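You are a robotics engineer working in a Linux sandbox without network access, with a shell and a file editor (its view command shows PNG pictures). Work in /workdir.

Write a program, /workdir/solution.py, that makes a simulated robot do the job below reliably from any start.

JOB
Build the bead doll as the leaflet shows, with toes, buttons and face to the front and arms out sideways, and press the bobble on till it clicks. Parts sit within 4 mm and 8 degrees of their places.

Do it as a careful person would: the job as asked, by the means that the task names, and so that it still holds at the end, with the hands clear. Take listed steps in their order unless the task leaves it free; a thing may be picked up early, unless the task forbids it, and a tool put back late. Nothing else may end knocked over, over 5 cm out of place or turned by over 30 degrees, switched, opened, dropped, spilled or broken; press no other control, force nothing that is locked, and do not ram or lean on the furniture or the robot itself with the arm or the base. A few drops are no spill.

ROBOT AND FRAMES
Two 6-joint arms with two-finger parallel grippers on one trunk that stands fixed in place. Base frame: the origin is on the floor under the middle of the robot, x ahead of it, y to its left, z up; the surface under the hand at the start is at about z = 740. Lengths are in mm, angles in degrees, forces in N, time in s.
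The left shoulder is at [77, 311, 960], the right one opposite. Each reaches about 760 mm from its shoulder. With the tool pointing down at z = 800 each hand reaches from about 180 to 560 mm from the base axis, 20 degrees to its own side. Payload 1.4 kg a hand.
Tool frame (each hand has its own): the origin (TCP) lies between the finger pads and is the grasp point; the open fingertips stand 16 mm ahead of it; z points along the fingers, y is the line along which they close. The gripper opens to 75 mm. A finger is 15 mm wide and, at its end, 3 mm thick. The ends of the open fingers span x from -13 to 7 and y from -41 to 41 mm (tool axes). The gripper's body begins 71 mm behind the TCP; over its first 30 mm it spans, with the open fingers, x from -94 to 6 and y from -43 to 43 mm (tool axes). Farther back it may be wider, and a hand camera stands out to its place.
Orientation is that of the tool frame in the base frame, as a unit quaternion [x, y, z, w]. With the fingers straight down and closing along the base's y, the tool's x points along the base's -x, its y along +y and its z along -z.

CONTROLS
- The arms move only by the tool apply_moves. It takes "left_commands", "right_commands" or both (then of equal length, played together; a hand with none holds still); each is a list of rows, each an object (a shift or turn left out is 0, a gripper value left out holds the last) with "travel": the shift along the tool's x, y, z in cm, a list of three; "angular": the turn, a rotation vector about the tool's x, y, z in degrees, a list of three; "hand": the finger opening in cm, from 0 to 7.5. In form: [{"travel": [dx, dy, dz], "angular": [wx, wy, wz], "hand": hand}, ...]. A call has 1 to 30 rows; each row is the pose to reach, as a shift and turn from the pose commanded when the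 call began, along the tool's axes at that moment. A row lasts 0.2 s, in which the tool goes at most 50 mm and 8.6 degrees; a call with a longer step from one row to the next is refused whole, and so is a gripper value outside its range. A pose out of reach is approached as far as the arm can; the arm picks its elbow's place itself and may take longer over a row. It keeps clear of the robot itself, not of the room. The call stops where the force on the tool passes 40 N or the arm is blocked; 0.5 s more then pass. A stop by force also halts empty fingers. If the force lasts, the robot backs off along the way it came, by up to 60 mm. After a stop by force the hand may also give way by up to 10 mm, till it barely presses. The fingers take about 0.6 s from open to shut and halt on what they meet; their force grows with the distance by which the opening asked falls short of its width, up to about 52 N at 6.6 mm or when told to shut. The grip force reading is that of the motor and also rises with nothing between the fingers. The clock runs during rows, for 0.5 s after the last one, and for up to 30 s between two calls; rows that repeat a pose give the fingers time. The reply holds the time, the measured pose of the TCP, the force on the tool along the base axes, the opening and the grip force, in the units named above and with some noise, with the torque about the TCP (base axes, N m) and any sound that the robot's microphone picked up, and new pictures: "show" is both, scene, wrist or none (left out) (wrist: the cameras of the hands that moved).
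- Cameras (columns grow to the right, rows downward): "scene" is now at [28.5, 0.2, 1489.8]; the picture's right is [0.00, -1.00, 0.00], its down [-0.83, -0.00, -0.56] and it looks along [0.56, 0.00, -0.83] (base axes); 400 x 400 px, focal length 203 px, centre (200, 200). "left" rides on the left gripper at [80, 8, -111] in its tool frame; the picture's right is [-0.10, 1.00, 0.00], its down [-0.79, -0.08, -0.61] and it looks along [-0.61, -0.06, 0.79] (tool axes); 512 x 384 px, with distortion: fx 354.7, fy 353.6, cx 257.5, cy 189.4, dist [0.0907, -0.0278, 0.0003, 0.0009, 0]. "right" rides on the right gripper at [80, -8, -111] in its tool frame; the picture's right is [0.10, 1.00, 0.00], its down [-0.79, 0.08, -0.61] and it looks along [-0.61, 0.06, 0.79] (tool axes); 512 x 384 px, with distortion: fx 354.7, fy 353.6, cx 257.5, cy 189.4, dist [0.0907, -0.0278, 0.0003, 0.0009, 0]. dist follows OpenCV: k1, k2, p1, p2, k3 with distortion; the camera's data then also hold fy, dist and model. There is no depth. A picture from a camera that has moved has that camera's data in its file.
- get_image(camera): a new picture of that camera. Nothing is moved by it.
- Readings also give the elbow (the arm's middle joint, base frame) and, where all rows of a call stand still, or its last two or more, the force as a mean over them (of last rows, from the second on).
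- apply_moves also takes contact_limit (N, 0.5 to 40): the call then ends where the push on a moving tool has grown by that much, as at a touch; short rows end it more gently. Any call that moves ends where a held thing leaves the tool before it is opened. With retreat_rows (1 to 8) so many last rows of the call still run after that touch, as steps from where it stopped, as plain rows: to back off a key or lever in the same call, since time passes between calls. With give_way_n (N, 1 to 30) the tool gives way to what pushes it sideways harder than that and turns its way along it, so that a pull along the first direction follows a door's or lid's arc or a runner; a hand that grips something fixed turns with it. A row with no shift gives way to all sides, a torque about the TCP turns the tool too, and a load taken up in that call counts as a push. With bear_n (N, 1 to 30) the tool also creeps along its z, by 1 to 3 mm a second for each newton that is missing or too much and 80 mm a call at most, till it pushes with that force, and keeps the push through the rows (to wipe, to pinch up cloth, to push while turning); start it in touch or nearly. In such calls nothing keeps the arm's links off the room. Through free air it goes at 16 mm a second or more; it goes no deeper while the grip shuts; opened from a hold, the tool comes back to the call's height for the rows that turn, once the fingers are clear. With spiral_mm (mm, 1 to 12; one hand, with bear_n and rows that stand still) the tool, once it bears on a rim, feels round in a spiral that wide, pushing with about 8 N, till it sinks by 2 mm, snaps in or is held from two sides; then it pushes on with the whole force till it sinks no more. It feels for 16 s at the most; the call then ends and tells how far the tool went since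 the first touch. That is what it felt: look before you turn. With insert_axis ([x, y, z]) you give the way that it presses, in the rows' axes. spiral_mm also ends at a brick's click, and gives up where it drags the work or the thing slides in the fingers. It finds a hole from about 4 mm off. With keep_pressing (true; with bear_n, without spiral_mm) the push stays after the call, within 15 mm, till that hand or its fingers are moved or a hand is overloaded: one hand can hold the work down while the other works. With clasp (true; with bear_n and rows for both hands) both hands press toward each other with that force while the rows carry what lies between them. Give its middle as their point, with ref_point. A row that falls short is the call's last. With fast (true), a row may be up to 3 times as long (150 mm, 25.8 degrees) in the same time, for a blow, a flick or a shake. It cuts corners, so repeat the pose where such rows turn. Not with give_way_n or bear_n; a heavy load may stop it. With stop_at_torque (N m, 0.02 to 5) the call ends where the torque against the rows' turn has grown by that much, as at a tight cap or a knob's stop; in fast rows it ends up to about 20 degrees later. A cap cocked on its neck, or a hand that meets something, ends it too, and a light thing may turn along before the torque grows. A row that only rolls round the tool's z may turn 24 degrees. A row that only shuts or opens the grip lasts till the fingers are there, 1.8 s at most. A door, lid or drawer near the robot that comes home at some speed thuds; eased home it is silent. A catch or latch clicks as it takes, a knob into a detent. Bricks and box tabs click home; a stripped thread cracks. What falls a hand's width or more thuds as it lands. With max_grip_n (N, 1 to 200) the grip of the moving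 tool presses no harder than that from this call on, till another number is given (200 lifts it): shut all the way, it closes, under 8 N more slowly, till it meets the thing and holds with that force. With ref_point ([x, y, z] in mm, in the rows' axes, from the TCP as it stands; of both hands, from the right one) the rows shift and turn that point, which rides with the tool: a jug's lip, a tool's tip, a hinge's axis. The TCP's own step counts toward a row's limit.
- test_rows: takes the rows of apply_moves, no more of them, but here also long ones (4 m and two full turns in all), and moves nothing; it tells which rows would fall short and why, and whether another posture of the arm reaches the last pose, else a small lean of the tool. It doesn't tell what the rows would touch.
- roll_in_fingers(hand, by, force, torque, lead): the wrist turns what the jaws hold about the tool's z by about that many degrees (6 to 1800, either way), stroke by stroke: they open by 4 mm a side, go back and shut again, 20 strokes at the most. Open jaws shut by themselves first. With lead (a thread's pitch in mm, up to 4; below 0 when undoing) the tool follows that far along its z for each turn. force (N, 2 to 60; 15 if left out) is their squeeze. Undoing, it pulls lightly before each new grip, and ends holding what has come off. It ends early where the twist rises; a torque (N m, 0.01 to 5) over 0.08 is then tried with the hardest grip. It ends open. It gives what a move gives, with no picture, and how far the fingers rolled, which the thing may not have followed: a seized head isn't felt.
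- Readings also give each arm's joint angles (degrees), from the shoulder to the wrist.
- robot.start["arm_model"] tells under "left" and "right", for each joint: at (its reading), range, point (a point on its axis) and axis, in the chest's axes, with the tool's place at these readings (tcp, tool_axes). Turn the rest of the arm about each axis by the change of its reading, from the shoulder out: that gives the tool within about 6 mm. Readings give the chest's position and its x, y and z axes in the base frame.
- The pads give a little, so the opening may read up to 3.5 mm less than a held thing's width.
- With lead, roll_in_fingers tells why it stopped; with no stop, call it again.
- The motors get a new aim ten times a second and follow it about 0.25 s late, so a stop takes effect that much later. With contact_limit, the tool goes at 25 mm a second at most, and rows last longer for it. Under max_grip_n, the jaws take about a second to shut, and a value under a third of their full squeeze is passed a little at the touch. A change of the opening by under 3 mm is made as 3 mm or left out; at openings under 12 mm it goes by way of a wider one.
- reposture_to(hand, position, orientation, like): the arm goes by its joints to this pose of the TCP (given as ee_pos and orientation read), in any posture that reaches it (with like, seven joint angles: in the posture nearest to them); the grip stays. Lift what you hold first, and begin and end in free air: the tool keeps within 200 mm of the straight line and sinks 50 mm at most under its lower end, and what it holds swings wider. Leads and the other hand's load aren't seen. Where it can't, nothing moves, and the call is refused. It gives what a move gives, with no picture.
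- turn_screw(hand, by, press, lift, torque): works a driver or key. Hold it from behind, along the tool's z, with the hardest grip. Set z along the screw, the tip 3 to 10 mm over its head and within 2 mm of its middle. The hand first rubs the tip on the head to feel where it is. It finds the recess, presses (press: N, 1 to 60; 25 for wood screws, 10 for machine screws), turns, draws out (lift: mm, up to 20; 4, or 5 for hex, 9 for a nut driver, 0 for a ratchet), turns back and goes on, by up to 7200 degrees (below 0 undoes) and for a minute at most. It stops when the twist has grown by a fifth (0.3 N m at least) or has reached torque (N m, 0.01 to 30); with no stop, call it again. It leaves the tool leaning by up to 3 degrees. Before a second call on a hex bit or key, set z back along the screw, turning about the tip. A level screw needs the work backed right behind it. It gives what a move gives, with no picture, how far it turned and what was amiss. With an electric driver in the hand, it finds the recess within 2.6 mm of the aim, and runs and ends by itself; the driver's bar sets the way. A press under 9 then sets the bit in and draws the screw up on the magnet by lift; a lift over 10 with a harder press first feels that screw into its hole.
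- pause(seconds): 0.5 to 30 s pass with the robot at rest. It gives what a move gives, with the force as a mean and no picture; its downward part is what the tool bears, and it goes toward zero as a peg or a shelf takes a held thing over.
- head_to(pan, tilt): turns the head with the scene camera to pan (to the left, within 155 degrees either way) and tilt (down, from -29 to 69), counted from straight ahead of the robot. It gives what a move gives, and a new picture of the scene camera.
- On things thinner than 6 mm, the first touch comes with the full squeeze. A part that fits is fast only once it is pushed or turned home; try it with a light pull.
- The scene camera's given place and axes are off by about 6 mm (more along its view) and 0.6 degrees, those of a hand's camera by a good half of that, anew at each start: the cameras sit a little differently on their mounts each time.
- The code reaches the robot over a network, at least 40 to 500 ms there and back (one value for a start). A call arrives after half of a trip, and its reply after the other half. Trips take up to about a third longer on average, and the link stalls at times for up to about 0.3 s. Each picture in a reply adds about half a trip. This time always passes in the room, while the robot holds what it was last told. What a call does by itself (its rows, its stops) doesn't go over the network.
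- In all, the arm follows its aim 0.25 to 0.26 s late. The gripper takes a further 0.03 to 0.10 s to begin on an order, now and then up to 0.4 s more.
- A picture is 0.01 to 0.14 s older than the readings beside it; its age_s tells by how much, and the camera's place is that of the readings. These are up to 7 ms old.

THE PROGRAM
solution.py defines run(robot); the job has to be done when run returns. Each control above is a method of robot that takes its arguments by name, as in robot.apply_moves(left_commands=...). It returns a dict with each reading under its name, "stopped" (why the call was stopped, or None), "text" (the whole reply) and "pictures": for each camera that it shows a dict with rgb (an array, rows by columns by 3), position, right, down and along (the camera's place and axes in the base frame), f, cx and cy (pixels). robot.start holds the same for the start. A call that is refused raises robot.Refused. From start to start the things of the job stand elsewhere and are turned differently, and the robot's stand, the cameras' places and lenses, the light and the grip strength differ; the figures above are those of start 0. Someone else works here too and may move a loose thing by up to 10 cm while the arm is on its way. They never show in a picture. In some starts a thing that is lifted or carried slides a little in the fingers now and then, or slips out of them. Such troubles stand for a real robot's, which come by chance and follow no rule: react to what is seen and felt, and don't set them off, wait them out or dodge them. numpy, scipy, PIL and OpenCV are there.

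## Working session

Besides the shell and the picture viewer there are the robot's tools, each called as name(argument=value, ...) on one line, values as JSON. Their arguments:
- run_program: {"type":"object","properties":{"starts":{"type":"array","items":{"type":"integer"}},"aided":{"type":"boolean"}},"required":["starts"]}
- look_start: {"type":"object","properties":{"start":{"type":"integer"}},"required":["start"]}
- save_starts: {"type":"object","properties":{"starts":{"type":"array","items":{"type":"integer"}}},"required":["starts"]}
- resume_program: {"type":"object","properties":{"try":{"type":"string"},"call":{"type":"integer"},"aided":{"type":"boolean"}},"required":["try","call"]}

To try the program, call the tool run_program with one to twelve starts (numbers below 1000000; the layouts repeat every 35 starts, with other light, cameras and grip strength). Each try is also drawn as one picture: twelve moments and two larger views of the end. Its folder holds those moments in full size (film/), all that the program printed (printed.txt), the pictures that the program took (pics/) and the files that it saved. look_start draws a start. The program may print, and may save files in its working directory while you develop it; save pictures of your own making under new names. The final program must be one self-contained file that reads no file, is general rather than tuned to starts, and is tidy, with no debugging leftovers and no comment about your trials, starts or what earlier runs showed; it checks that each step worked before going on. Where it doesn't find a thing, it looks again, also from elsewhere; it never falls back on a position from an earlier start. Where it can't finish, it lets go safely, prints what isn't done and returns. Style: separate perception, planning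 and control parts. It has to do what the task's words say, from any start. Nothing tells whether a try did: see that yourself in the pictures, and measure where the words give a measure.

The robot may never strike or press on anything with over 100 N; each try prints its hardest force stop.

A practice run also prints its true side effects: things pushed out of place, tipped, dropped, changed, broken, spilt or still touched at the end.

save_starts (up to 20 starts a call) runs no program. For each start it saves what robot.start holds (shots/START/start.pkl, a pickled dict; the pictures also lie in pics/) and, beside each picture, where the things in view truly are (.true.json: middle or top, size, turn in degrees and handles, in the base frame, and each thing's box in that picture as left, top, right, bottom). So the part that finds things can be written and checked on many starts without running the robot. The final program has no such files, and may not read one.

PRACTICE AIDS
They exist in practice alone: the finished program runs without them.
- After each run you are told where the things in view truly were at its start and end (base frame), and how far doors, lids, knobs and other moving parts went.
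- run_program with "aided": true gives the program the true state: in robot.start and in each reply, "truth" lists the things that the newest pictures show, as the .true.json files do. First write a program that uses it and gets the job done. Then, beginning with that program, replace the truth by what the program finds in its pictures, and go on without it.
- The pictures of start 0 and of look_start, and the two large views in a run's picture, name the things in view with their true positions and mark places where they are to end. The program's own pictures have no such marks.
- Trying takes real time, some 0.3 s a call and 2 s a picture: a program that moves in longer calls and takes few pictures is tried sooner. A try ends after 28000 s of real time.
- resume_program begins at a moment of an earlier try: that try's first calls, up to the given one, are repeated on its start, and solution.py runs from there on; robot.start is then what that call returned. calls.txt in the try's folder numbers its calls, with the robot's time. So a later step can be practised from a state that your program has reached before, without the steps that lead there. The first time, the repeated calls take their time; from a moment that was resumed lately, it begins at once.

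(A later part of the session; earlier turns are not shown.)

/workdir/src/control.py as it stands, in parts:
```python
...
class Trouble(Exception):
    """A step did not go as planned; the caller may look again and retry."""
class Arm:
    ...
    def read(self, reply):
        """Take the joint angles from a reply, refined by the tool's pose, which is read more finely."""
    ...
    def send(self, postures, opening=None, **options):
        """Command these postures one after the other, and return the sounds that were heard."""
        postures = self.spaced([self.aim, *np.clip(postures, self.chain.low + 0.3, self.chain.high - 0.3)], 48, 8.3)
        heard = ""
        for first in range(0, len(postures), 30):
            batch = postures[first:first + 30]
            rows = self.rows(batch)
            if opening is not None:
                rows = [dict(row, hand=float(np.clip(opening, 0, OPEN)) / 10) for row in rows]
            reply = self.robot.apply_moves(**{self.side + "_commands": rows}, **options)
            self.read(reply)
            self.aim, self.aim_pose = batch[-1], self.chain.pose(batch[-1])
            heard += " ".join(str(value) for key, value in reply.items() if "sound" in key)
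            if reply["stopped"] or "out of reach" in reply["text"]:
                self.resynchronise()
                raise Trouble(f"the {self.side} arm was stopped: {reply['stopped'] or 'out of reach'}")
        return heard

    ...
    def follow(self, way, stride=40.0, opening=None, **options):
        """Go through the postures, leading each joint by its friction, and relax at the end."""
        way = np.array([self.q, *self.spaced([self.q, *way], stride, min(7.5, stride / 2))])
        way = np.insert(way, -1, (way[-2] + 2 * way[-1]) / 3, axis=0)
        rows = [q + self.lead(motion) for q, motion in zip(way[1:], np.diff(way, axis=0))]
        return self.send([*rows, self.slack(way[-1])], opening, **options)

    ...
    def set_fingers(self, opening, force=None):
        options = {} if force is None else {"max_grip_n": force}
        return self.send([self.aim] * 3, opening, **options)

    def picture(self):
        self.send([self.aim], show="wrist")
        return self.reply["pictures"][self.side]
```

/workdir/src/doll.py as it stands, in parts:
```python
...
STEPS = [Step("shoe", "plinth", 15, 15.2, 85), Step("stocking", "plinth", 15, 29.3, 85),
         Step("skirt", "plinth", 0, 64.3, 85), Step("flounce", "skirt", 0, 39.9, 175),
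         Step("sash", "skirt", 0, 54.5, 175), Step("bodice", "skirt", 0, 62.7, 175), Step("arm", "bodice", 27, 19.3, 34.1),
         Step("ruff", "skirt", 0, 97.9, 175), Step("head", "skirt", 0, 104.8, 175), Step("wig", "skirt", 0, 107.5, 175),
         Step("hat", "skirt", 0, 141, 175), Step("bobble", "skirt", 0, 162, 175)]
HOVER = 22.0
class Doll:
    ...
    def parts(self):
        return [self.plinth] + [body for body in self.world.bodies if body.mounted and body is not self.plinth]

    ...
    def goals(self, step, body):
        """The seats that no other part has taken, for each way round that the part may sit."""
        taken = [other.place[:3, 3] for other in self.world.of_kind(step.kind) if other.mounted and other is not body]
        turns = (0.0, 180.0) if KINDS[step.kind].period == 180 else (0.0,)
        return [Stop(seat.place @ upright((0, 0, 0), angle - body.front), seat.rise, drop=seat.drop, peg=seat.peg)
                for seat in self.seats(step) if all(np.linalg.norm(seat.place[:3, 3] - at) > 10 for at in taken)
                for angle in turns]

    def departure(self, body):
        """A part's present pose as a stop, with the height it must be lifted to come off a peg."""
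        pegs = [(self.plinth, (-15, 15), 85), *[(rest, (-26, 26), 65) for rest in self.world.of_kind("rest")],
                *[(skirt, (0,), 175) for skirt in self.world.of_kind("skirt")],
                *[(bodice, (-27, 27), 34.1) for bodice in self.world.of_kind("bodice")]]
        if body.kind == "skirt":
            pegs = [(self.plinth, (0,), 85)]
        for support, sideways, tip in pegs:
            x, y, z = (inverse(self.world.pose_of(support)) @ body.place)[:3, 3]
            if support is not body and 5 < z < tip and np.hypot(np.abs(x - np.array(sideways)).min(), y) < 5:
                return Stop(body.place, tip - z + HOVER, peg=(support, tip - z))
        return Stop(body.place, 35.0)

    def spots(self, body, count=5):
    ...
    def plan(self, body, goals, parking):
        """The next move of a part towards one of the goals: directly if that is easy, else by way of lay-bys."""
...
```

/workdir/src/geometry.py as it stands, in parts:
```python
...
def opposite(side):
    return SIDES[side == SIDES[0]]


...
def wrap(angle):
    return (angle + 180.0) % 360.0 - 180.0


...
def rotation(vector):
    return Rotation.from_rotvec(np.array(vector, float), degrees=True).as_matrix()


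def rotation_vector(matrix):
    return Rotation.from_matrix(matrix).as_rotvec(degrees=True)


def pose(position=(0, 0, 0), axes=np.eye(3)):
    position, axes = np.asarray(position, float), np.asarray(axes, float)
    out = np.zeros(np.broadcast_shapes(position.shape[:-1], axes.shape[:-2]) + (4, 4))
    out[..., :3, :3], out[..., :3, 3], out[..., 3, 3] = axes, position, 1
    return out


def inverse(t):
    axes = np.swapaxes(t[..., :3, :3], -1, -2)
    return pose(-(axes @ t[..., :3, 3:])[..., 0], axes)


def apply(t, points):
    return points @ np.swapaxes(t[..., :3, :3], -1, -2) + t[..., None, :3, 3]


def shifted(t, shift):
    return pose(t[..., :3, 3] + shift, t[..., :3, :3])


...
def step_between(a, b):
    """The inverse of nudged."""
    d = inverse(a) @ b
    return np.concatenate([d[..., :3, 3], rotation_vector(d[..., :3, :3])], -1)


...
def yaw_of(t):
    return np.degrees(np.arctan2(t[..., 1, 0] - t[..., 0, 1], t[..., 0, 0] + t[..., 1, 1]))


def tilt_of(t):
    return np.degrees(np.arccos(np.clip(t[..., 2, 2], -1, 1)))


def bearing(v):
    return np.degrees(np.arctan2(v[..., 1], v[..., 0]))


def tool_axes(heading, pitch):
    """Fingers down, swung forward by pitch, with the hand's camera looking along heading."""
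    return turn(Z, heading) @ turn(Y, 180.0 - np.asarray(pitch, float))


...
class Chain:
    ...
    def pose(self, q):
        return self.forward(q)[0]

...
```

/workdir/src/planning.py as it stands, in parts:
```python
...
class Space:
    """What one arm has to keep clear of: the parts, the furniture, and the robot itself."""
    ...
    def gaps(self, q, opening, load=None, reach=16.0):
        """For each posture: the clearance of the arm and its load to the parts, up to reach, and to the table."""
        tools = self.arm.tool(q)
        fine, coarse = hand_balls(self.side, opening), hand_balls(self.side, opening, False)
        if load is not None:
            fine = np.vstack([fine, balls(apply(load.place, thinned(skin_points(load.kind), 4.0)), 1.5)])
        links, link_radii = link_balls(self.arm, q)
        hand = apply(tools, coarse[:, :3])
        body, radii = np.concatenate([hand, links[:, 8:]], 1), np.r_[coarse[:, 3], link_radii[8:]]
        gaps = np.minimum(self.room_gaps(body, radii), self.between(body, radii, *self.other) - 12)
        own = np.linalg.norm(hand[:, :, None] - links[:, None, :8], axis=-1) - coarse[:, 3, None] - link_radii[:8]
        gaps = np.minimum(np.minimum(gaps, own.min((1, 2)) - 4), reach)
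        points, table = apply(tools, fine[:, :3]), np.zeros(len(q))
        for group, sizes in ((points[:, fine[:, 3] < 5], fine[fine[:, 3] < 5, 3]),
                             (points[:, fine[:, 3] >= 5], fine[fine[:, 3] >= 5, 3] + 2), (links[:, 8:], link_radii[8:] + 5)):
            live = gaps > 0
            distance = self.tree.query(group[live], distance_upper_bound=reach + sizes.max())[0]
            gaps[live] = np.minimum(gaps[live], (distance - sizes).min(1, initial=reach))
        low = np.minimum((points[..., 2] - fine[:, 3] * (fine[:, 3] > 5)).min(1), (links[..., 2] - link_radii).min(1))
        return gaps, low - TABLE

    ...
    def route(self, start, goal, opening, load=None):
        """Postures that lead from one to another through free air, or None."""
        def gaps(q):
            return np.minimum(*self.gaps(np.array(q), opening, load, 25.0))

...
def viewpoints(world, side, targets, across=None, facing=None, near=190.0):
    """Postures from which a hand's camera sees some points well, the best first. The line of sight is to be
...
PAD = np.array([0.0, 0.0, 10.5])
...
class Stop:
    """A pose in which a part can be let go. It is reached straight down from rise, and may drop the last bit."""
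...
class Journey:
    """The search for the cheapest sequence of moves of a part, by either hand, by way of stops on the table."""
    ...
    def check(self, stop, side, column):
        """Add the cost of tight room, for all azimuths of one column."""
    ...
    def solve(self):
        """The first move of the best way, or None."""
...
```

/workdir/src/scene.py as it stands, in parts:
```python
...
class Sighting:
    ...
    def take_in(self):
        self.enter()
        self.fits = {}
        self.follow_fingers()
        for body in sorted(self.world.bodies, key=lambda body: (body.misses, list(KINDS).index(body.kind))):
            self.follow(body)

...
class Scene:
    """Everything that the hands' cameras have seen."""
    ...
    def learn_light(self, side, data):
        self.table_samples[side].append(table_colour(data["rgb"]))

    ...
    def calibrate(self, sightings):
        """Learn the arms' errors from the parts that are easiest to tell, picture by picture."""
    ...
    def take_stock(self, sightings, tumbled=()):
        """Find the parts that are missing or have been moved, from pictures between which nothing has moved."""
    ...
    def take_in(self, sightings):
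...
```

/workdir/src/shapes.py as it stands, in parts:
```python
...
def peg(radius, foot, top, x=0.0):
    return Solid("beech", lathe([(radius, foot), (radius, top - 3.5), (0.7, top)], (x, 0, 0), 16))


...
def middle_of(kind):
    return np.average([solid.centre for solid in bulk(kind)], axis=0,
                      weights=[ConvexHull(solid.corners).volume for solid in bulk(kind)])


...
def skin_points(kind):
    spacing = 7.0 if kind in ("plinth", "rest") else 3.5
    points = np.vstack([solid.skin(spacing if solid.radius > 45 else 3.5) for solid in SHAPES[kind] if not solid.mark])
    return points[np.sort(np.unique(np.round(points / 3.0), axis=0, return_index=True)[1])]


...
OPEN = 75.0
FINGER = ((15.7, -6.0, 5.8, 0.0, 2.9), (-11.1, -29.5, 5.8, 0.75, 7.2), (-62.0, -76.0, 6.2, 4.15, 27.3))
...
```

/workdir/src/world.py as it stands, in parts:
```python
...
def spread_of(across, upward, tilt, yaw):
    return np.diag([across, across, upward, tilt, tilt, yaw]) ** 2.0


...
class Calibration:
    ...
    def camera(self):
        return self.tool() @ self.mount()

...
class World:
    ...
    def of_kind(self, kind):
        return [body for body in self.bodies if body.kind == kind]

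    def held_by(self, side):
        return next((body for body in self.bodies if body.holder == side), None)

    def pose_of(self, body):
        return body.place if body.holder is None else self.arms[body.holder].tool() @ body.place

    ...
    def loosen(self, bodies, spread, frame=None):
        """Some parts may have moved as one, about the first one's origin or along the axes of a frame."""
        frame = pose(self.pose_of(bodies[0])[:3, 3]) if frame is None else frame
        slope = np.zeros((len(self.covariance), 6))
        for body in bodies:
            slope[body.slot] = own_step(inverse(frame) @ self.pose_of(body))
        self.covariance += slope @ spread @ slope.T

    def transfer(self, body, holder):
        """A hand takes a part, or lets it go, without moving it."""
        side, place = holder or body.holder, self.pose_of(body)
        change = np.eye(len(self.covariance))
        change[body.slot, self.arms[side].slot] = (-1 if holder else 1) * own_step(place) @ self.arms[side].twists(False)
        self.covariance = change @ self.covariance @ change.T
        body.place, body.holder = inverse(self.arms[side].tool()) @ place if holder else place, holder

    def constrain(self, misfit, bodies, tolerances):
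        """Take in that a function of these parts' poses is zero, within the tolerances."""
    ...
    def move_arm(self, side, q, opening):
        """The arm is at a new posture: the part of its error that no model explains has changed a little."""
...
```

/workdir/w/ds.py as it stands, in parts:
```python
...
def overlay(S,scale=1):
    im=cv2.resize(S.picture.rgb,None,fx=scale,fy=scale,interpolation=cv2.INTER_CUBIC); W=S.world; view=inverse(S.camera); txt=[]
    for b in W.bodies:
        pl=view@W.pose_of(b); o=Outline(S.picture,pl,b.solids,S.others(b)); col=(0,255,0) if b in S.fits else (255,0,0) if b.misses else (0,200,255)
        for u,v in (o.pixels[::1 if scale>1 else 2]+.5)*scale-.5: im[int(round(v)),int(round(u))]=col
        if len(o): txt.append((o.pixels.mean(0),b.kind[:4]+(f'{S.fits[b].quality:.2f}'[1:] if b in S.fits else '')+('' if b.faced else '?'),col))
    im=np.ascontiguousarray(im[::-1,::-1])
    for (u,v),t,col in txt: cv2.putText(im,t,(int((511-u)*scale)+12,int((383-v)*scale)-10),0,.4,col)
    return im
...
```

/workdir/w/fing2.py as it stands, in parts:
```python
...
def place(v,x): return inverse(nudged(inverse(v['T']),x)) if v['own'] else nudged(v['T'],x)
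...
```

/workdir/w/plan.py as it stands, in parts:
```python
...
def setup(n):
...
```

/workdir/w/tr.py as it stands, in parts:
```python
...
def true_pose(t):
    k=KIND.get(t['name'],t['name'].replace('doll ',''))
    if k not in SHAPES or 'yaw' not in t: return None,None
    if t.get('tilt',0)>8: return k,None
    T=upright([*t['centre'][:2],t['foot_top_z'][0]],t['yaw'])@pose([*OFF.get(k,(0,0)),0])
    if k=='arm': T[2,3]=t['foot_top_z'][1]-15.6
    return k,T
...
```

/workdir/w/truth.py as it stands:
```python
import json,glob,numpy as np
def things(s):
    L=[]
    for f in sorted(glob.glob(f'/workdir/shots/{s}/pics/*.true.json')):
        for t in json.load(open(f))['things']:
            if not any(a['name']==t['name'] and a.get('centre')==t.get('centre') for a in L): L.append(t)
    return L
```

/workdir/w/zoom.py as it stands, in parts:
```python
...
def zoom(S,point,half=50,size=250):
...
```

```bash
cd /workdir; export OMP_NUM_THREADS=1 OPENBLAS_NUM_THREADS=1; cat > w/plan2.py <<'E'
import sys; sys.path.insert(0,'/workdir/w')
from plan import *
kind=sys.argv[1]
for n in map(int,sys.argv[2:]):
    W,park=setup(n); D=Doll(W); print('layout',n,'plinth',D.plinth.place[:2,3].round(),round(yaw_of(D.plinth.place)))
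    for step in STEPS:
        for b in W.of_kind(step.kind):
            if step.kind==kind:
                J=Journey(W,b,D.departure(b),D.goals(step,b),park)
                for st in J.stops:
                    n0=np.isfinite(J.costs[st]).sum((1,2))
                    for s in (0,1):
                        for c in range(len(J.tools)):
                            if not J.checked[st][s,c].all(): J.check(st,s,c)
                    print('  ',st.place[:3,3].round(),'yaw',round(yaw_of(st.place)),'tilt',round(tilt_of(st.place)),'reach',n0,'free',np.isfinite(J.costs[st]).sum((1,2)))
                    for s in (0,1):
                        I=np.argwhere(np.isfinite(J.costs[st][s])); 
                        if len(I): 
                            d={}
                            for c,a in I: d.setdefault(int(c),[]).append(int(AZIMUTHS[a]))
                            print('      ',SIDES[s],{c:(v[0],v[-1],len(v)) for c,v in list(d.items())[:12]})
            else: b.place=D.goals(step,b)[0].place; b.mounted=True
        if step.kind==kind: break
E
python w/plan2.py arm 4 8 3 2>&1 | cut -c1-330
```

```text
layout 4 plinth [513.  76.] -54
   [597. 175. 791.] yaw -29 tilt 0 reach [51  1] free [40  0]
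       left {5: (0, 350, 6), 6: (0, 350, 9), 7: (0, 350, 9), 8: (0, 350, 9), 9: (0, 330, 7)}
   [497.  98. 886.] yaw 126 tilt 0 reach [83 10] free [54  2]
       left {1: (330, 330, 1), 2: (330, 330, 1), 5: (170, 190, 3), 6: (170, 190, 3), 7: (160, 200, 5), 8: (160, 200, 5), 9: (160, 200, 5), 10: (150, 210, 7), 11: (320, 330, 2), 12: (320, 330, 2), 19: (170, 190, 3), 20: (150, 210, 7)}
       right {21: (220, 230, 2)}
   [529.  54. 886.] yaw -54 tilt 0 reach [44 13] free [0 5]
       right {10: (150, 150, 1), 20: (150, 150, 1), 21: (130, 150, 3)}
   [553. 199. 791.] yaw 151 tilt 0 reach [90  3] free [69  0]
       left {0: (320, 320, 1), 1: (320, 320, 1), 4: (140, 220, 9), 5: (140, 220, 9), 6: (140, 220, 9), 7: (140, 220, 9), 8: (140, 220, 9), 9: (140, 220, 8), 19: (170, 190, 3), 20: (150, 210, 7), 21: (170, 200, 4)}
   [497.  98. 886.] yaw 126 tilt 0 reach [83 10] free [54  2]
       left {1: (330, 330, 1), 2: (330, 330, 1), 5: (170, 190, 3), 6: (170, 190, 3), 7: (160, 200, 5), 8: (160, 200, 5), 9: (160, 200, 5), 10: (150, 210, 7), 11: (320, 330, 2), 12: (320, 330, 2), 19: (170, 190, 3), 20: (150, 210, 7)}
       right {21: (220, 230, 2)}
   [529.  54. 886.] yaw -54 tilt 0 reach [44 13] free [0 5]
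       right {10: (150, 150, 1), 20: (150, 150, 1), 21: (130, 150, 3)}
layout 8 plinth [510.  54.] -44
   [643.  88. 791.] yaw -46 tilt 0 reach [29  1] free [20  0]
       left {7: (0, 350, 6), 8: (0, 350, 7), 9: (0, 350, 7)}
   [491.  73. 886.] yaw 136 tilt 0 reach [79 17] free [51  7]
       left {5: (170, 190, 3), 6: (170, 190, 3), 7: (160, 200, 5), 8: (160, 200, 5), 9: (160, 200, 5), 10: (150, 210, 7), 11: (310, 320, 2), 19: (170, 190, 3), 20: (150, 210, 7), 21: (130, 230, 11)}
       right {10: (200, 210, 2), 20: (210, 210, 1), 21: (200, 230, 4)}
   [529.  35. 886.] yaw -44 tilt 0 reach [44 13] free [0 2]
       right {21: (130, 140, 2)}
   [609. 124. 791.] yaw 134 tilt 0 reach [61  1] free [44  0]
       left {0: (330, 330, 1), 6: (170, 220, 6), 7: (150, 220, 8), 8: (150, 220, 8), 9: (140, 220, 9), 11: (330, 330, 1), 19: (170, 190, 3), 20: (150, 210, 6), 21: (190, 200, 2)}
   [491.  73. 886.] yaw 136 tilt 0 reach [79 17] free [51  7]
       left {5: (170, 190, 3), 6: (170, 190, 3), 7: (160, 200, 5), 8: (160, 200, 5), 9: (160, 200, 5), 10: (150, 210, 7), 11: (310, 320, 2), 19: (170, 190, 3), 20: (150, 210, 7), 21: (130, 230, 11)}
       right {10: (200, 210, 2), 20: (210, 210, 1), 21: (200, 230, 4)}
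   [529.  35. 886.] yaw -44 tilt 0 reach [44 13] free [0 2]
       right {21: (130, 140, 2)}
layout 3 plinth [516.  79.] -100
   [632. -72. 791.] yaw -74 tilt 0 reach [11 11] free [2 1]
       left {8: (40, 40, 1), 9: (40, 40, 1)}
       right {9: (40, 40, 1)}
   [521. 106. 886.] yaw 80 tilt 0 reach [55 20] free [29  0]
       left {0: (10, 20, 2), 1: (10, 20, 2), 6: (190, 190, 1), 7: (190, 200, 2), 8: (190, 200, 2), 9: (190, 200, 2), 10: (190, 210, 3), 11: (0, 20, 3), 12: (10, 20, 2), 13: (10, 10, 1), 19: (190, 190, 1), 20: (190, 210, 3)}
   [511.  52. 886.] yaw -100 tilt 0 reach [36 41] free [ 5 34]
       left {11: (310, 320, 2), 12: (320, 320, 1), 21: (130, 140, 2)}
       right {7: (160, 180, 3), 8: (160, 190, 4), 9: (160, 200, 5), 10: (150, 200, 6), 19: (170, 190, 3), 20: (150, 190, 5), 21: (130, 200, 8)}
   [617. -24. 791.] yaw 106 tilt 0 reach [28 10] free [2 4]
       left {21: (170, 180, 2)}
       right {8: (320, 330, 2), 9: (320, 330, 2)}
   [521. 106. 886.] yaw 80 tilt 0 reach [55 20] free [29  0]
       left {0: (10, 20, 2), 1: (10, 20, 2), 6: (190, 190, 1), 7: (190, 200, 2), 8: (190, 200, 2), 9: (190, 200, 2), 10: (190, 210, 3), 11: (0, 20, 3), 12: (10, 20, 2), 13: (10, 10, 1), 19: (190, 190, 1), 20: (190, 210, 3)}
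   [511.  52. 886.] yaw -100 tilt 0 reach [36 41] free [ 5 34]
       left {11: (310, 320, 2), 12: (320, 320, 1), 21: (130, 140, 2)}
       right {7: (160, 180, 3), 8: (160, 190, 4), 9: (160, 200, 5), 10: (150, 200, 6), 19: (170, 190, 3), 20: (150, 190, 5), 21: (130, 200, 8)}
```

```bash
cd /workdir; cat > src/hands.py <<'E'
from doll import *
from scene import *
from control import *
# ---- begin
# ======================================================================================
# Control, part 2: both hands and their cameras, in the room as the filter knows it
# ======================================================================================
# Poses of the tool as x, y, z, heading and pitch: out of the way, and for pictures of the whole table.
PARKING = {"left": (230, 470, 1030, 20, 10), "right": (230, -470, 1030, -20, 10)}
SURVEY = {"left": [(270, 400, 985, -80, -15), (420, 400, 985, -80, 0), (420, 80, 985, -80, 15), (370, 0, 985, -40, 15),
                   (420, 240, 985, 0, 15), (420, 160, 985, 40, 15), (420, 0, 1040, 80, -30), (420, 160, 1040, 100, -30),
                   (320, 240, 1040, 120, -30)],
          "right": [(420, -320, 985, 80, 15), (420, -80, 985, 80, 15), (270, 80, 985, 60, 15), (270, -160, 985, 20, 0),
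                    (370, -160, 985, -20, 15)]}


class Hands:
    def __init__(self, robot):
        self.scene = Scene(robot.start)
        self.world = self.scene.world
        self.arms = {side: Arm(robot, side) for side in SIDES}
        self.parking = {side: self.fixed_posture(side, PARKING[side]) for side in SIDES}

    def fixed_posture(self, side, values):
        return self.arms[side].chain.solve(pose(values[:3], tool_axes(*values[3:])))[0]

    def stance(self):
        return {side: (arm.q, arm.opening) for side, arm in self.arms.items()}

    def sync(self):
        for side, (q, opening) in self.stance().items():
            self.world.move_arm(side, q, opening)

    def tool(self, side):
        self.sync()
        return self.world.arms[side].tool()

    def posture(self, side, tool):
        self.sync()
        q, room = self.world.arms[side].posture(tool[None])
        if room[0] < 1:
            raise Trouble(f"a pose is out of the {side} arm's reach")
        return q[0]

    def look(self, side):
        sighting = self.scene.sighting(side, self.arms[side].picture(), self.stance())
        self.scene.take_in([sighting])
        return sighting

    def first_survey(self):
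        """Pictures of the whole table from well above it, before anything is known of it."""
        shots = []
        for side in SIDES:
            self.arms[side].follow([self.parking[side]], opening=OPEN)
        for side, arm in self.arms.items():
            for values in SURVEY[side]:
                arm.follow([self.fixed_posture(side, values)])
                shots.append((side, arm.picture(), self.stance()))
                self.scene.learn_light(*shots[-1][:2])
            arm.follow([self.parking[side]])
        return [self.scene.sighting(*shot) for shot in shots]

    def travel(self, side, goal):
        """Go to a posture through free air, and say whether a way was found."""
        self.sync()
        arm, load = self.arms[side], self.world.held_by(side)
        way = Space(self.world, side).route(arm.q, goal, arm.opening, load)
        if way is not None:
            arm.follow(way, 25.0 if load else 40.0)
            self.sync()
        return way is not None

    def go_to(self, side, tool):
        if not self.travel(side, self.posture(side, tool)):
            raise Trouble(f"there is no free way for the {side} arm")

    def park(self, side):
        if np.abs(self.arms[side].q - self.parking[side]).max() > 5 and not self.travel(side, self.parking[side]):
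            raise Trouble(f"the {side} arm cannot get out of the way")

    def view(self, side, targets, **wishes):
        """Take a picture of some points from the best place that a free hand gets to."""
        self.sync()
        for goal in viewpoints(self.world, side, targets, **wishes)[:4]:
            if self.arms[side].opening < OPEN - 5 and np.abs(self.arms[side].q - self.parking[side]).max() < 5:
                self.arms[side].set_fingers(OPEN)
            if self.travel(side, goal):
                return self.look(side)

    def settle(self, side, tool, point, across, upward, angle):
        """Bring the tool to a pose, judged by a point that rides with it."""
        worst = self.arms[side].settle(self.posture(side, tool), point, across, upward, angle)
        self.sync()
        return worst

    def glide(self, side, tool, point, stride=12.0, across=1.0):
        """Go to a pose in short steps that keep a point on a straight line."""
        arm, start = self.arms[side], self.tool(side)
        ends = apply(np.array([start, tool]), point[None])[:, 0]
        swing = rotation_vector(tool[:3, :3] @ start[:3, :3].T)
        count = int(max(np.linalg.norm(ends[1] - ends[0]) / stride, np.linalg.norm(swing) / (0.7 * stride))) + 1
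        for share in np.arange(1, count + 1) / count:
            middle = ends[0] + share * (ends[1] - ends[0])
            goal = self.posture(side, pose(middle, rotation(share * swing) @ start[:3, :3]) @ pose(-point))
            arm.step(goal, point, across / 2, 1.5, 1.0)
            if arm.settle(goal, point, across, 3.0, 2.0, tries=3) > 1.7:
                raise Trouble(f"the {side} hand is held up")
        self.sync()

    def widest(self, side, tools, width, without=(), most=9.0):
        """The opening round a width that leaves the fingers as much room outside as inside, at all these poses."""
        space, postures = Space(self.world, side, without), np.array([self.posture(side, tool) for tool in tools])
        for margin in np.arange(most, 2.0, -1.0):
            if space.gaps(postures, min(OPEN, width + 2 * margin), reach=10.0)[0].min() > 0.6 * margin:
                break
        return float(np.clip(width + 2 * margin, 12.5, OPEN))
E
cat > src/job.py <<'E'
from hands import *
# ---- begin
# ======================================================================================
# The job
# ======================================================================================
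class Builder:
    GRIP_FORCE = 30.0

    def __init__(self, robot):
        self.hands = Hands(robot)
        self.scene, self.world, self.arms = self.hands.scene, self.hands.world, self.hands.arms
        self.doll = None

    def survey(self):
        sightings = self.hands.first_survey()
        self.scene.calibrate(sightings)
        self.scene.take_stock(sightings)
        self.hands.sync()
        self.doll = Doll(self.world)

    def note(self, *words):
        pass

    # ---------------------------------------------------------------- taking a part
    def fetch(self, body, move):
        """Close a hand on a part where it stands."""
        hands, side, arm = self.hands, move.side, self.arms[move.side]
        hands.park(opposite(side))
        planned = body.place @ move.grip
        rise = self.doll.clearing_height(body, move.grip)
        hands.go_to(side, shifted(planned, Z * (rise + 22)))
        arm.set_fingers(hands.widest(side, [planned, shifted(planned, Z * rise / 2)], move.width, [body]))
        for height in (rise + 4, 0):
            seen = body in hands.look(side).fits
            step = step_between(planned, body.place @ move.grip)
            if not seen or np.linalg.norm(step[:3]) > 9 or np.linalg.norm(step[3:]) > 12:
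                raise Trouble(f"the {body.kind} is not as it was")
            hands.glide(side, shifted(body.place @ move.grip, Z * height), PAD, across=1.5)
        hands.settle(side, body.place @ move.grip, PAD, 1.0, 1.0, 1.5)
        hands.look(side)
        hands.settle(side, body.place @ move.grip, PAD, 0.8, 0.8, 1.2)
        self.note("before closing", body)
        arm.set_fingers(0, self.GRIP_FORCE)
        hands.sync()
        if not -5 < arm.opening - move.width < 2.5:
            arm.set_fingers(move.width + 12)
            self.world.loosen([body], spread_of(4, 0.5, 2, 8))
            raise Trouble(f"the fingers did not close round the {body.kind}")
        self.doll.grasped(body, side, apply(move.grip, PAD[None])[0])
        hands.look(side)
        self.note("closed", body)

    def lift(self, body):
        """Take a held part straight up off the table or off its peg."""
        hands, side = self.hands, body.holder
        stop = self.doll.departure(body)
        hands.glide(side, shifted(hands.tool(side), Z * stop.rise), body.place[:3, 3], across=1.0 if stop.peg else 3.0)
        self.check_load(body)
        self.note("lifted", body)

    def check_load(self, body):
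        """See where a carried part now sits in the fingers."""
        self.doll.carried(body, 1.0)
        sighting = self.hands.look(body.holder)
        if body not in sighting.fits:
            self.doll.carried(body, 4.0)
            self.scene.take_in([sighting])

    # ---------------------------------------------------------------- leaving a part
    def deliver(self, body, move):
        hands, side = self.hands, body.holder
        support, tip = move.stop.peg or (None, 0.0)
        relative = inverse(support.place) @ move.place if support else move.place

        def tool_at(height):
            seat = support.place @ relative if support else relative
            return seat @ pose(Z * height) @ inverse(body.place) if support else shifted(seat, Z * height) @ inverse(body.place)

        def hole():
            return body.place[:3, 3]

        hands.go_to(side, tool_at(move.stop.rise))
        self.check_load(body)
        self.note("hover", body)
        if support:
            hands.glide(side, tool_at(tip + 7), hole(), across=1.5)
            point = apply(support.place @ relative, np.array([[0, 0, tip - 12.0], [0, 0, tip], [0, 0, tip + 12.0]]))
            across = point[1] - self.world.arms[side].camera()[:3, 3]
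            watched = hands.view(opposite(side), point, across=across)
            self.note("watched", body, watched is not None)
            hands.settle(side, tool_at(tip + 3), hole(), 0.6, 1.2, 1.0)
            hands.look(side)
            if watched:
                hands.look(opposite(side))
            hands.settle(side, tool_at(tip + 2), hole(), 0.5, 1.2, 1.0)
            self.note("aligned", body)
            hands.glide(side, tool_at(max(tip - 9, 1)), hole(), stride=6.0)
            self.note("entered", body)
            if watched:
                hands.look(opposite(side))
            hands.park(opposite(side))
        hands.glide(side, tool_at(move.drop + 1.0), hole())
        hands.settle(side, tool_at(move.drop + 0.5), hole(), 0.8, 1.0, 1.2)
        hands.look(side)
        hands.settle(side, tool_at(move.drop + 0.3), hole(), 0.8, 1.0, 1.2)
        self.note("lowered", body)
        self.release(body, move, support, relative)

    def release(self, body, move, support, relative):
        hands, side = self.hands, body.holder
        tool, grip = hands.tool(side), inverse(body.place)
        rise = self.doll.clearing_height(body, grip)
        self.arms[side].set_fingers(hands.widest(side, [tool, shifted(tool, Z * rise / 2)], move.width))
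        hands.sync()
        self.doll.released(body, support, relative)
        hands.glide(side, shifted(tool, Z * (rise + 3)), PAD, across=1.5)
        hands.glide(side, shifted(tool, Z * (rise + 22)), PAD, stride=25.0, across=4.0)
        hands.look(side)
        self.note("released", body)

    # ---------------------------------------------------------------- the steps
    def mount(self, step):
        for _ in range(6):
            loose = [body for body in self.world.of_kind(step.kind) if not body.mounted]
            if not loose:
                return
            body = loose[0]
            move = self.doll.plan(body, self.doll.goals(step, body), self.hands.parking)
            self.note("plan", body, move)
            if move is None:
                raise Trouble(f"no way was found to move the {body.kind}")
            if body.holder:
                self.deliver(body, move)
            else:
                self.fetch(body, move)
                self.lift(body)
E
python - <<'E'
import re
s=open('/workdir/src/doll.py').read()
s=s.replace('''            x, y, z = (inverse(self.world.pose_of(support)) @ body.place)[:3, 3]
            if support is not body and 5 < z < tip and np.hypot(np.abs(x - np.array(sideways)).min(), y) < 5:
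                return Stop(body.place, tip - z + HOVER, peg=(support, tip - z))
        return Stop(body.place, 35.0)
''','''            x, y, z = (inverse(self.world.pose_of(support)) @ place)[:3, 3]
            if support is not body and 5 < z < tip and np.hypot(np.abs(x - np.array(sideways)).min(), y) < 5:
                return Stop(place, tip - z + HOVER, peg=(support, tip - z))
        return Stop(place, 35.0)

    def clearing_height(self, body, grip):
        """How far a hand at that grip has to rise for its fingertips to be above the part."""
        place = self.world.pose_of(body)
        tips = apply(place @ grip, np.array([(x, 0, FINGER[0][0]) for x in FINGER[0][1:3]]))
        points = apply(place, skin_points(body.kind))
        if body.kind == "skirt":
            points = points[skin_points(body.kind)[:, 2] < 40]
        return max(0.0, points[:, 2].max() - tips[:, 2].min())

    def grasped(self, body, side, centre):
        """The fingers have closed on a part, and have pushed that point of it to their middle."""
        self.world.loosen([body], spread_of(0.4, 0.3, 0.6, 3.0), self.world.pose_of(body) @ pose(centre))
        self.world.transfer(body, side)
        self.world.loosen([body], np.diag([0, 3.0, 0, 1.0, 0, 0]) ** 2, self.world.arms[side].tool() @ pose(PAD))
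        self.world.constrain(lambda place: apply(place, centre[None])[0, 1:2], [body], [0.3])
        body.mounted = False

    def carried(self, body, slip):
        """A held part may have slid between the pads."""
        spread = np.diag([1.0, 0.1, 1.0, 0.3, 1.5, 0.5]) ** 2 * slip ** 2
        self.world.loosen([body], spread, self.world.arms[body.holder].tool() @ pose(PAD))

    def released(self, body, support, relative):
        """A part has been let go, and has sunk to its place on a peg or on the table."""
        world = self.world
        world.transfer(body, None)
        body.fallen = bool(tilt_of(body.place) > 25)
        body.mounted = bool(support and support.mounted)
        if support:
            world.loosen(self.parts if body.mounted else [support], spread_of(1.0, 0.02, 0.02, 1.0))
        if body.mounted and support is not self.plinth:
            world.loosen(self.parts[:0] + [part for part in self.parts if part.kind not in ("plinth", "shoe", "stocking")],
                         spread_of(0.3, 0.1, 0.5, 0.5), world.of_kind("skirt")[0].place)
        world.loosen([body], spread_of(2.0, 30.0, 2.0, 2.5))
        if support:
            world.constrain(lambda own, base: step_between(base @ relative, own)[:5], [body, support], [0.5, 0.5, 1.5, 1.2, 1.2])
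        else:
            world.constrain(lambda own: np.r_[own[2, 3] - relative[2, 3], (own[2, :3] - relative[2, :3])[:2] * 57],
                            [body], [0.15, 0.15, 0.15] if not body.fallen else [2, 8, 8])
''')
s=s.replace('''        pegs = [(self.plinth, (-15, 15), 85), *[(rest''','''        place = self.world.pose_of(body)
        pegs = [(self.plinth, (-15, 15), 85), *[(rest''')
open('/workdir/src/doll.py','w').write(s)
s=open('/workdir/src/planning.py').read()
s=s.replace("(points[..., 2] - fine[:, 3] * (fine[:, 3] > 5)).min(1)","(points[..., 2] - (fine[:, 3] + 6) * (fine[:, 3] > 5)).min(1)")
open('/workdir/src/planning.py','w').write(s)
E
cat runs/013_start42/calls.txt | head -5 | cut -c1-300; grep -n "truth" -r w/survey.py | head; python - <<'E'
import pickle
d=pickle.load(open('/workdir/runs/012_start1/log.pkl','rb'))
print(d[0].keys()); print(d[0].get('truth')); print(d[1][3][4])
E
```

```text
1 2.8 s apply_moves
2 6.2 s apply_moves
3 10.3 s apply_moves
4 11.1 s apply_moves
5 13.2 s apply_moves
4:from truth import things
dict_keys(['stopped', 'text', 'time_s', 'left_ee_pos', 'left_orientation', 'left_force', 'left_wrist_torque', 'left_width', 'left_finger_force', 'left_joint angles', 'left_elbow', 'right_ee_pos', 'right_orientation', 'right_force', 'right_wrist_torque', 'right_width', 'right_finger_force', 'right_joint angles', 'right_elbow', 'chest position', 'chest axes', 'head pan, tilt', 'truth', 'pictures', 'arm_model'])
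[{'name': 'doll plinth', 'centre': [504.0, 31.0, 783.0], 'size': [110.0, 110.0, 85.0], 'yaw': -101.0, 'tilt': 0, 'foot_top_z': [740.0, 825.0]}, {'name': 'doll shoe', 'centre': [313.0, -101.0, 747.0], 'size': [22.0, 41.0, 15.0], 'yaw': -42.0, 'tilt': 0, 'foot_top_z': [740.0, 755.0]}, {'name': 'striped doll stocking', 'centre': [269.0, -127.0, 758.0], 'size': [19.0, 19.0, 36.0], 'yaw': -121.0, 'tilt': 0, 'foot_top_z': [740.0, 776.0]}, {'name': 'doll shoe', 'centre': [376.0, -37.0, 747.0], 'size': [22.0, 41.0, 15.0], 'yaw': -99.0, 'tilt': 0, 'foot_top_z': [740.0, 755.0]}, {'name': 'striped doll stocking', 'centre': [411.0, 95.0, 758.0], 'size': [19.0, 19.0, 36.0], 'yaw': -59.0, 'tilt': 0, 'foot_top_z': [740.0, 776.0]}, {'name': 'doll skirt', 'centre': [570.0, 158.0, 827.0], 'size': [58.0, 58.0, 175.0], 'yaw': 20.0, 'tilt': 0, 'foot_top_z': [740.0, 915.0]}, {'name': 'doll flounce', 'centre': [549.0, -112.0, 747.0], 'size': [52.0, 52.0, 15.0], 'yaw': -99.0, 'tilt': 0, 'foot_top_z': [740.0, 755.0]}, {'name': 'doll sash', 'centre': [360.0, 63.0, 744.0], 'size': [30.0, 30.0, 9.0], 'yaw': -166.0, 'tilt': 0, 'foot_top_z': [740.0, 749.0]}, {'name': 'doll bodice', 'centre': [400.0, -208.0, 758.0], 'size': [63.0, 32.0, 36.0], 'yaw': -180.0, 'tilt': 0, 'foot_top_z': [740.0, 776.0]}, {'name': 'doll arm', 'centre': [554.0, -109.0, 762.0], 'size': [37.0, 20.0, 54.0], 'yaw': -32.0, 'tilt': 90, 'foot_top_z': [746.0, 777.0]}, {'name': 'doll arm', 'centre': [653.0, 1.0, 780.0], 'size': [37.0, 20.0, 54.0], 'yaw': 92.0, 'tilt': 1, 'foot_top_z': [753.0, 807.0]}, {'name': 'doll ruff', 'centre': [355.0, 148.0, 744.0], 'size': [43.0, 43.0, 8.0], 'yaw': 58.0, 'tilt': 0, 'foot_top_z': [740.0, 748.0]}, {'name': 'doll head', 'centre': [422.0, 192.0, 756.0], 'size': [40.0, 40.0, 33.0], 'yaw': -77.0, 'tilt':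 0, 'foot_top_z': [740.0, 773.0]}, {'name': 'doll wig', 'centre': [456.0, 347.0, 757.0], 'size': [48.0, 47.0, 34.0], 'yaw': 15.0, 'tilt': 0, 'foot_top_z': [740.0, 774.0]}, {'name': 'doll hat', 'centre': [425.0, -115.0, 748.0], 'size': [56.0, 56.0, 16.0], 'yaw': 45.0, 'tilt': 0, 'foot_top_z': [740.0, 756.0]}, {'name': 'hat bobble', 'centre': [356.0, -125.0, 749.0], 'size': [21.0, 21.0, 18.0], 'yaw': 129.0, 'tilt': 0, 'foot_top_z': [740.0, 758.0]}]
[{'name': 'doll plinth', 'centre': [504.0, 31.0, 783.0], 'size': [110.0, 110.0, 85.0], 'yaw': -101.0, 'tilt': 0, 'foot_top_z': [740.0, 825.0]}, {'name': 'doll shoe', 'centre': [313.0, -101.0, 747.0], 'size': [22.0, 41.0, 15.0], 'yaw': -42.0, 'tilt': 0, 'foot_top_z': [740.0, 755.0]}, {'name': 'striped doll stocking', 'centre': [269.0, -127.0, 758.0], 'size': [19.0, 19.0, 36.0], 'yaw': -121.0, 'tilt': 0, 'foot_top_z': [740.0, 776.0]}, {'name': 'doll shoe', 'centre': [376.0, -37.0, 747.0], 'size': [22.0, 41.0, 15.0], 'yaw': -99.0, 'tilt': 0, 'foot_top_z': [740.0, 755.0]}, {'name': 'striped doll stocking', 'centre': [411.0, 95.0, 758.0], 'size': [19.0, 19.0, 36.0], 'yaw': -59.0, 'tilt': 0, 'foot_top_z': [740.0, 776.0]}, {'name': 'doll skirt', 'centre': [570.0, 158.0, 827.0], 'size': [58.0, 58.0, 175.0], 'yaw': 20.0, 'tilt': 0, 'foot_top_z': [740.0, 915.0]}, {'name': 'doll flounce', 'centre': [549.0, -112.0, 747.0], 'size': [52.0, 52.0, 15.0], 'yaw': -99.0, 'tilt': 0, 'foot_top_z': [740.0, 755.0]}, {'name': 'doll sash', 'centre': [360.0, 63.0, 744.0], 'size': [30.0, 30.0, 9.0], 'yaw': -166.0, 'tilt': 0, 'foot_top_z': [740.0, 749.0]}, {'name': 'doll bodice', 'centre': [400.0, -208.0, 758.0], 'size': [63.0, 32.0, 36.0], 'yaw': -180.0, 'tilt': 0, 'foot_top_z': [740.0, 776.0]}, {'name': 'doll arm', 'centre': [554.0, -109.0, 762.0], 'size':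 [37.0, 20.0, 54.0], 'yaw': -32.0, 'tilt': 90, 'foot_top_z': [746.0, 777.0]}, {'name': 'doll arm', 'centre': [653.0, 1.0, 780.0], 'size': [37.0, 20.0, 54.0], 'yaw': 92.0, 'tilt': 1, 'foot_top_z': [753.0, 807.0]}, {'name': 'doll ruff', 'centre': [355.0, 148.0, 744.0], 'size': [43.0, 43.0, 8.0], 'yaw': 58.0, 'tilt': 0, 'foot_top_z': [740.0, 748.0]}, {'name': 'doll head', 'centre': [422.0, 192.0, 756.0], 'size': [40.0, 40.0, 33.0], 'yaw': -77.0, 'tilt': 0, 'foot_top_z': [740.0, 773.0]}, {'name': 'doll wig', 'centre': [456.0, 347.0, 757.0], 'size': [48.0, 47.0, 34.0], 'yaw': 15.0, 'tilt': 0, 'foot_top_z': [740.0, 774.0]}, {'name': 'doll hat', 'centre': [425.0, -115.0, 748.0], 'size': [56.0, 56.0, 16.0], 'yaw': 45.0, 'tilt': 0, 'foot_top_z': [740.0, 756.0]}, {'name': 'hat bobble', 'centre': [356.0, -125.0, 749.0], 'size': [21.0, 21.0, 18.0], 'yaw': 129.0, 'tilt': 0, 'foot_top_z': [740.0, 758.0]}]
```

```bash
cd /workdir; cat > w/dev.py <<'E'
import sys; sys.path.insert(0,'/workdir/w'); sys.path.insert(0,'/workdir/src')
import os,pickle,time,traceback,json,resource
from job import *
import hands as H
from tr import true_pose
from zoom import zoom
np.set_printoptions(precision=1,suppress=True,linewidth=220)
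class Proxy:
    def __init__(s,robot): s.robot=robot; s.start=robot.start; s.Refused=robot.Refused; s.n=0; s.truth=robot.start.get('truth'); s.pics=0; s.last=robot.start; s.log=open('log.txt','w',buffering=1); s.calls=open('moves.txt','w',buffering=1)
    def __getattr__(s,name):
        def call(**kw):
            s.n+=1
            r=getattr(s.robot,name)(**kw); s.last=r
            if r.get('pictures'): s.pics+=len(r['pictures']); s.truth=r.get('truth') or s.truth
            side='left' if 'left_commands' in kw or kw.get('hand')=='left' else 'right'
            print(s.n,name,side,len(kw.get(side+'_commands',[])),{k:v for k,v in kw.items() if 'commands' not in k},r.get(side+'_ee_pos'),r.get(side+'_force'),r.get(side+'_width'),r.get(side+'_finger_force'),r.get('stopped'),{k:v for k,v in r.items() if k not in s.start},file=s.calls)
            return r
        return call
R=None
def say(*a): print(f'[{R.n}]',*a,file=R.log)
class P(pickle.Pickler):
    def persistent_id(s,o): return 'robot' if o is R else None
class U(pickle.Unpickler):
    def persistent_load(s,i): return R
def hp(T): return f"h{wrap(bearing(T[:3,1])-90):.0f}p{np.degrees(np.arctan2(-T[2,0],-T[2,2])):.0f}"
def truth_of(kind,near):
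    c=[(np.linalg.norm(np.array(t['centre'])-near),i,t) for i,t in enumerate(R.truth or []) if true_pose(t)[0]==kind]
    return min(c)[2] if c else None
class Dev(Builder):
    focus=None
    def note(s,word,body=None,*more):
        W=s.world; s.hands.sync(); out=''
        if body is not None:
            s.focus=body; T=W.pose_of(body); t=truth_of(body.kind,T[:3,3]); out=f"{body.kind} est {T[:3,3]} y{yaw_of(T):.1f} t{tilt_of(T):.1f}{'' if body.faced else ' unfaced'}"
            if t:
                TT=true_pose(t)[1]; out+=f" | true {TT[:3,3] if TT is not None else t['centre']} y{t['yaw']:.0f} t{t['tilt']}"
                if s.doll:
                    p=truth_of('plinth',T[:3,3])
                    if p and word in('hover','aligned','lowered','released','checked'): out+=f" | plinth est {s.doll.plinth.place[:2,3]} y{yaw_of(s.doll.plinth.place):.1f} true {p['centre'][:2]} y{p['yaw']:.0f} t{p['tilt']}"
            if body.holder: out+=f" | w{s.arms[body.holder].opening:.1f} inhand {body.place[:3,3]}"
        if word=='plan' and more[0]:
            m=more[0]; out+=f" | {m.side} {hp(T@m.grip)}>{hp(m.place@m.grip)} cost {m.cost:.1f} drop {m.drop} to {m.place[:3,3]}"; more=()
        say(word,out,*more)
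    def mount(s,step):
        with open(f'state_{R.n}_{step.kind}.pkl','wb') as f: P(f).dump(s)
        say('=====',step.kind,f'cpu {time.process_time():.0f} wall {time.time()-T0:.0f} pics {R.pics} mem {resource.getrusage(0).ru_maxrss//1024}')
        if step.kind==CFG.get('stop'): raise SystemExit
        return super().mount(step)
B=None
old=H.Hands.look
def look(s,side,*a,**k):
    S=old(s,side,*a,**k); b=B.focus
    if b is not None and b.place is not None:
        z=zoom(S,apply(s.world.pose_of(b),middle_of(b.kind)[None])[0],55,330)
        if z is not None:
            cv2.putText(z,f"{R.n} {side[0]} {b.kind} "+(f"{S.fits[b].quality:.2f}" if b in S.fits else 'X'),(3,14),0,.5,(255,255,0)); os.makedirs('z',exist_ok=True); cv2.imwrite(f'z/{R.n:04d}.png',z[...,::-1])
    say('   look',side,' '.join(f"{o.kind[:4]}{S.fits[o].quality:.2f}".replace('0.','.') for o in S.fits),'MISS '+' '.join(o.kind for o in s.world.bodies if o.misses) if any(o.misses for o in s.world.bodies) else '')
    return S
H.Hands.look=look
def run(robot,cfg):
    global R,B,CFG,T0
    R=Proxy(robot); CFG=cfg; T0=time.time()
    try:
        if cfg.get('state'):
            B=U(open(cfg['state'],'rb')).load(); R.n=int(cfg['state'].split('state_')[1].split('_')[0])
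        else:
            say('cpus',os.cpu_count(),len(os.sched_getaffinity(0))); B=Dev(R); B.survey()
        if cfg.get('do'): cfg['do'](B)
        else:
            for step in STEPS: B.mount(step)
    except SystemExit: pass
    except Exception: say(traceback.format_exc()); print(traceback.format_exc()[-300:])
    say(f'END cpu {time.process_time():.0f} wall {time.time()-T0:.0f} pics {R.pics}')
E
cat > solution.py <<'E'
import sys; sys.path.insert(0,'/workdir/w')
import dev
def run(robot): dev.run(robot,dict(stop='skirt'))
E
export OMP_NUM_THREADS=1; python -c "import solution"
```

```text
(no output)
```

run_program(starts=[2], aided=true)

```text
start 2: the program ran to its end; ended at 506 s after 297 calls; force stops 0; side effects: bd leg0 is still touched; picture: runs/014_start2/film.png
truly, at the start (base frame, mm): doll plinth middle [393.0, 132.0, 783.0], turned -52.0 degrees; doll shoe middle [260.0, 210.0, 747.0], turned 96.0 degrees; striped doll stocking middle [404.0, 18.0, 758.0], turned -176.0 degrees; doll shoe middle [315.0, 8.0, 747.0], turned -67.0 degrees; striped doll stocking middle [285.0, -63.0, 758.0], turned 108.0 degrees; doll skirt middle [349.0, 289.0, 827.0], turned 76.0 degrees; doll flounce middle [516.0, 67.0, 747.0], turned -88.0 degrees; doll sash middle [411.0, 394.0, 744.0], turned 23.0 degrees; doll bodice middle [323.0, -121.0, 758.0], turned -153.0 degrees; doll arm middle [591.0, 154.0, 780.0], turned -20.0 degrees; doll arm middle [528.0, 177.0, 780.0], turned 160.0 degrees; doll ruff middle [336.0, 382.0, 744.0], turned -133.0 degrees; doll head middle [238.0, 98.0, 756.0], turned 25.0 degrees; doll wig middle [185.0, 253.0, 757.0], turned 79.0 degrees; doll hat middle [451.0, -134.0, 748.0], turned -143.0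 degrees; hat bobble middle [388.0, -47.0, 749.0], turned 148.0 degrees
truly, at the end (base frame, mm): doll plinth middle [394.0, 132.0, 783.0], turned -52.0 degrees; doll shoe middle [377.0, 137.0, 764.0], turned -50.0 degrees; striped doll stocking middle [403.0, 120.0, 795.0], turned 152.0 degrees; doll shoe middle [396.0, 113.0, 763.0], turned -47.0 degrees; striped doll stocking middle [285.0, -63.0, 758.0], turned 108.0 degrees; doll skirt middle [349.0, 289.0, 827.0], turned 76.0 degrees; doll flounce middle [516.0, 67.0, 747.0], turned -88.0 degrees; doll sash middle [411.0, 394.0, 744.0], turned 23.0 degrees; doll bodice middle [323.0, -121.0, 758.0], turned -153.0 degrees; doll arm middle [591.0, 154.0, 780.0], turned -20.0 degrees; doll arm middle [528.0, 177.0, 780.0], turned 160.0 degrees; doll ruff middle [336.0, 382.0, 744.0], turned -133.0 degrees; doll head middle [238.0, 98.0, 756.0], turned 25.0 degrees; doll wig middle [185.0, 253.0, 757.0], turned 79.0 degrees; doll hat middle [451.0, -134.0, 748.0], turned -143.0 degrees; hat bobble middle [388.0, -47.0, 749.0], turned 148.0 degrees
truly, parts that move: pink kit box lid flap turns from 90 (shut) to 0 (open) degrees: 0 at the start, 0 to 0 on the way, 0 at the end; pink kit box right lid wing turns from 90 (shut) to 0 (open) degrees: 0 at the start, 0 to 0 on the way, 0 at the end
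e "/workdir/src/job.py", line 102, in deliver
    hands.glide(side, tool_at(move.drop + 1.0), hole())
    ~~~~~~~~~~~^^^^^^^^^^^^^^^^^^^^^^^^^^^^^^^^^^^^^^^^
  File "/workdir/src/hands.py", line 107, in glide
    raise Trouble(f"the {side} hand is held up")
control.Trouble: the left hand is held up
```

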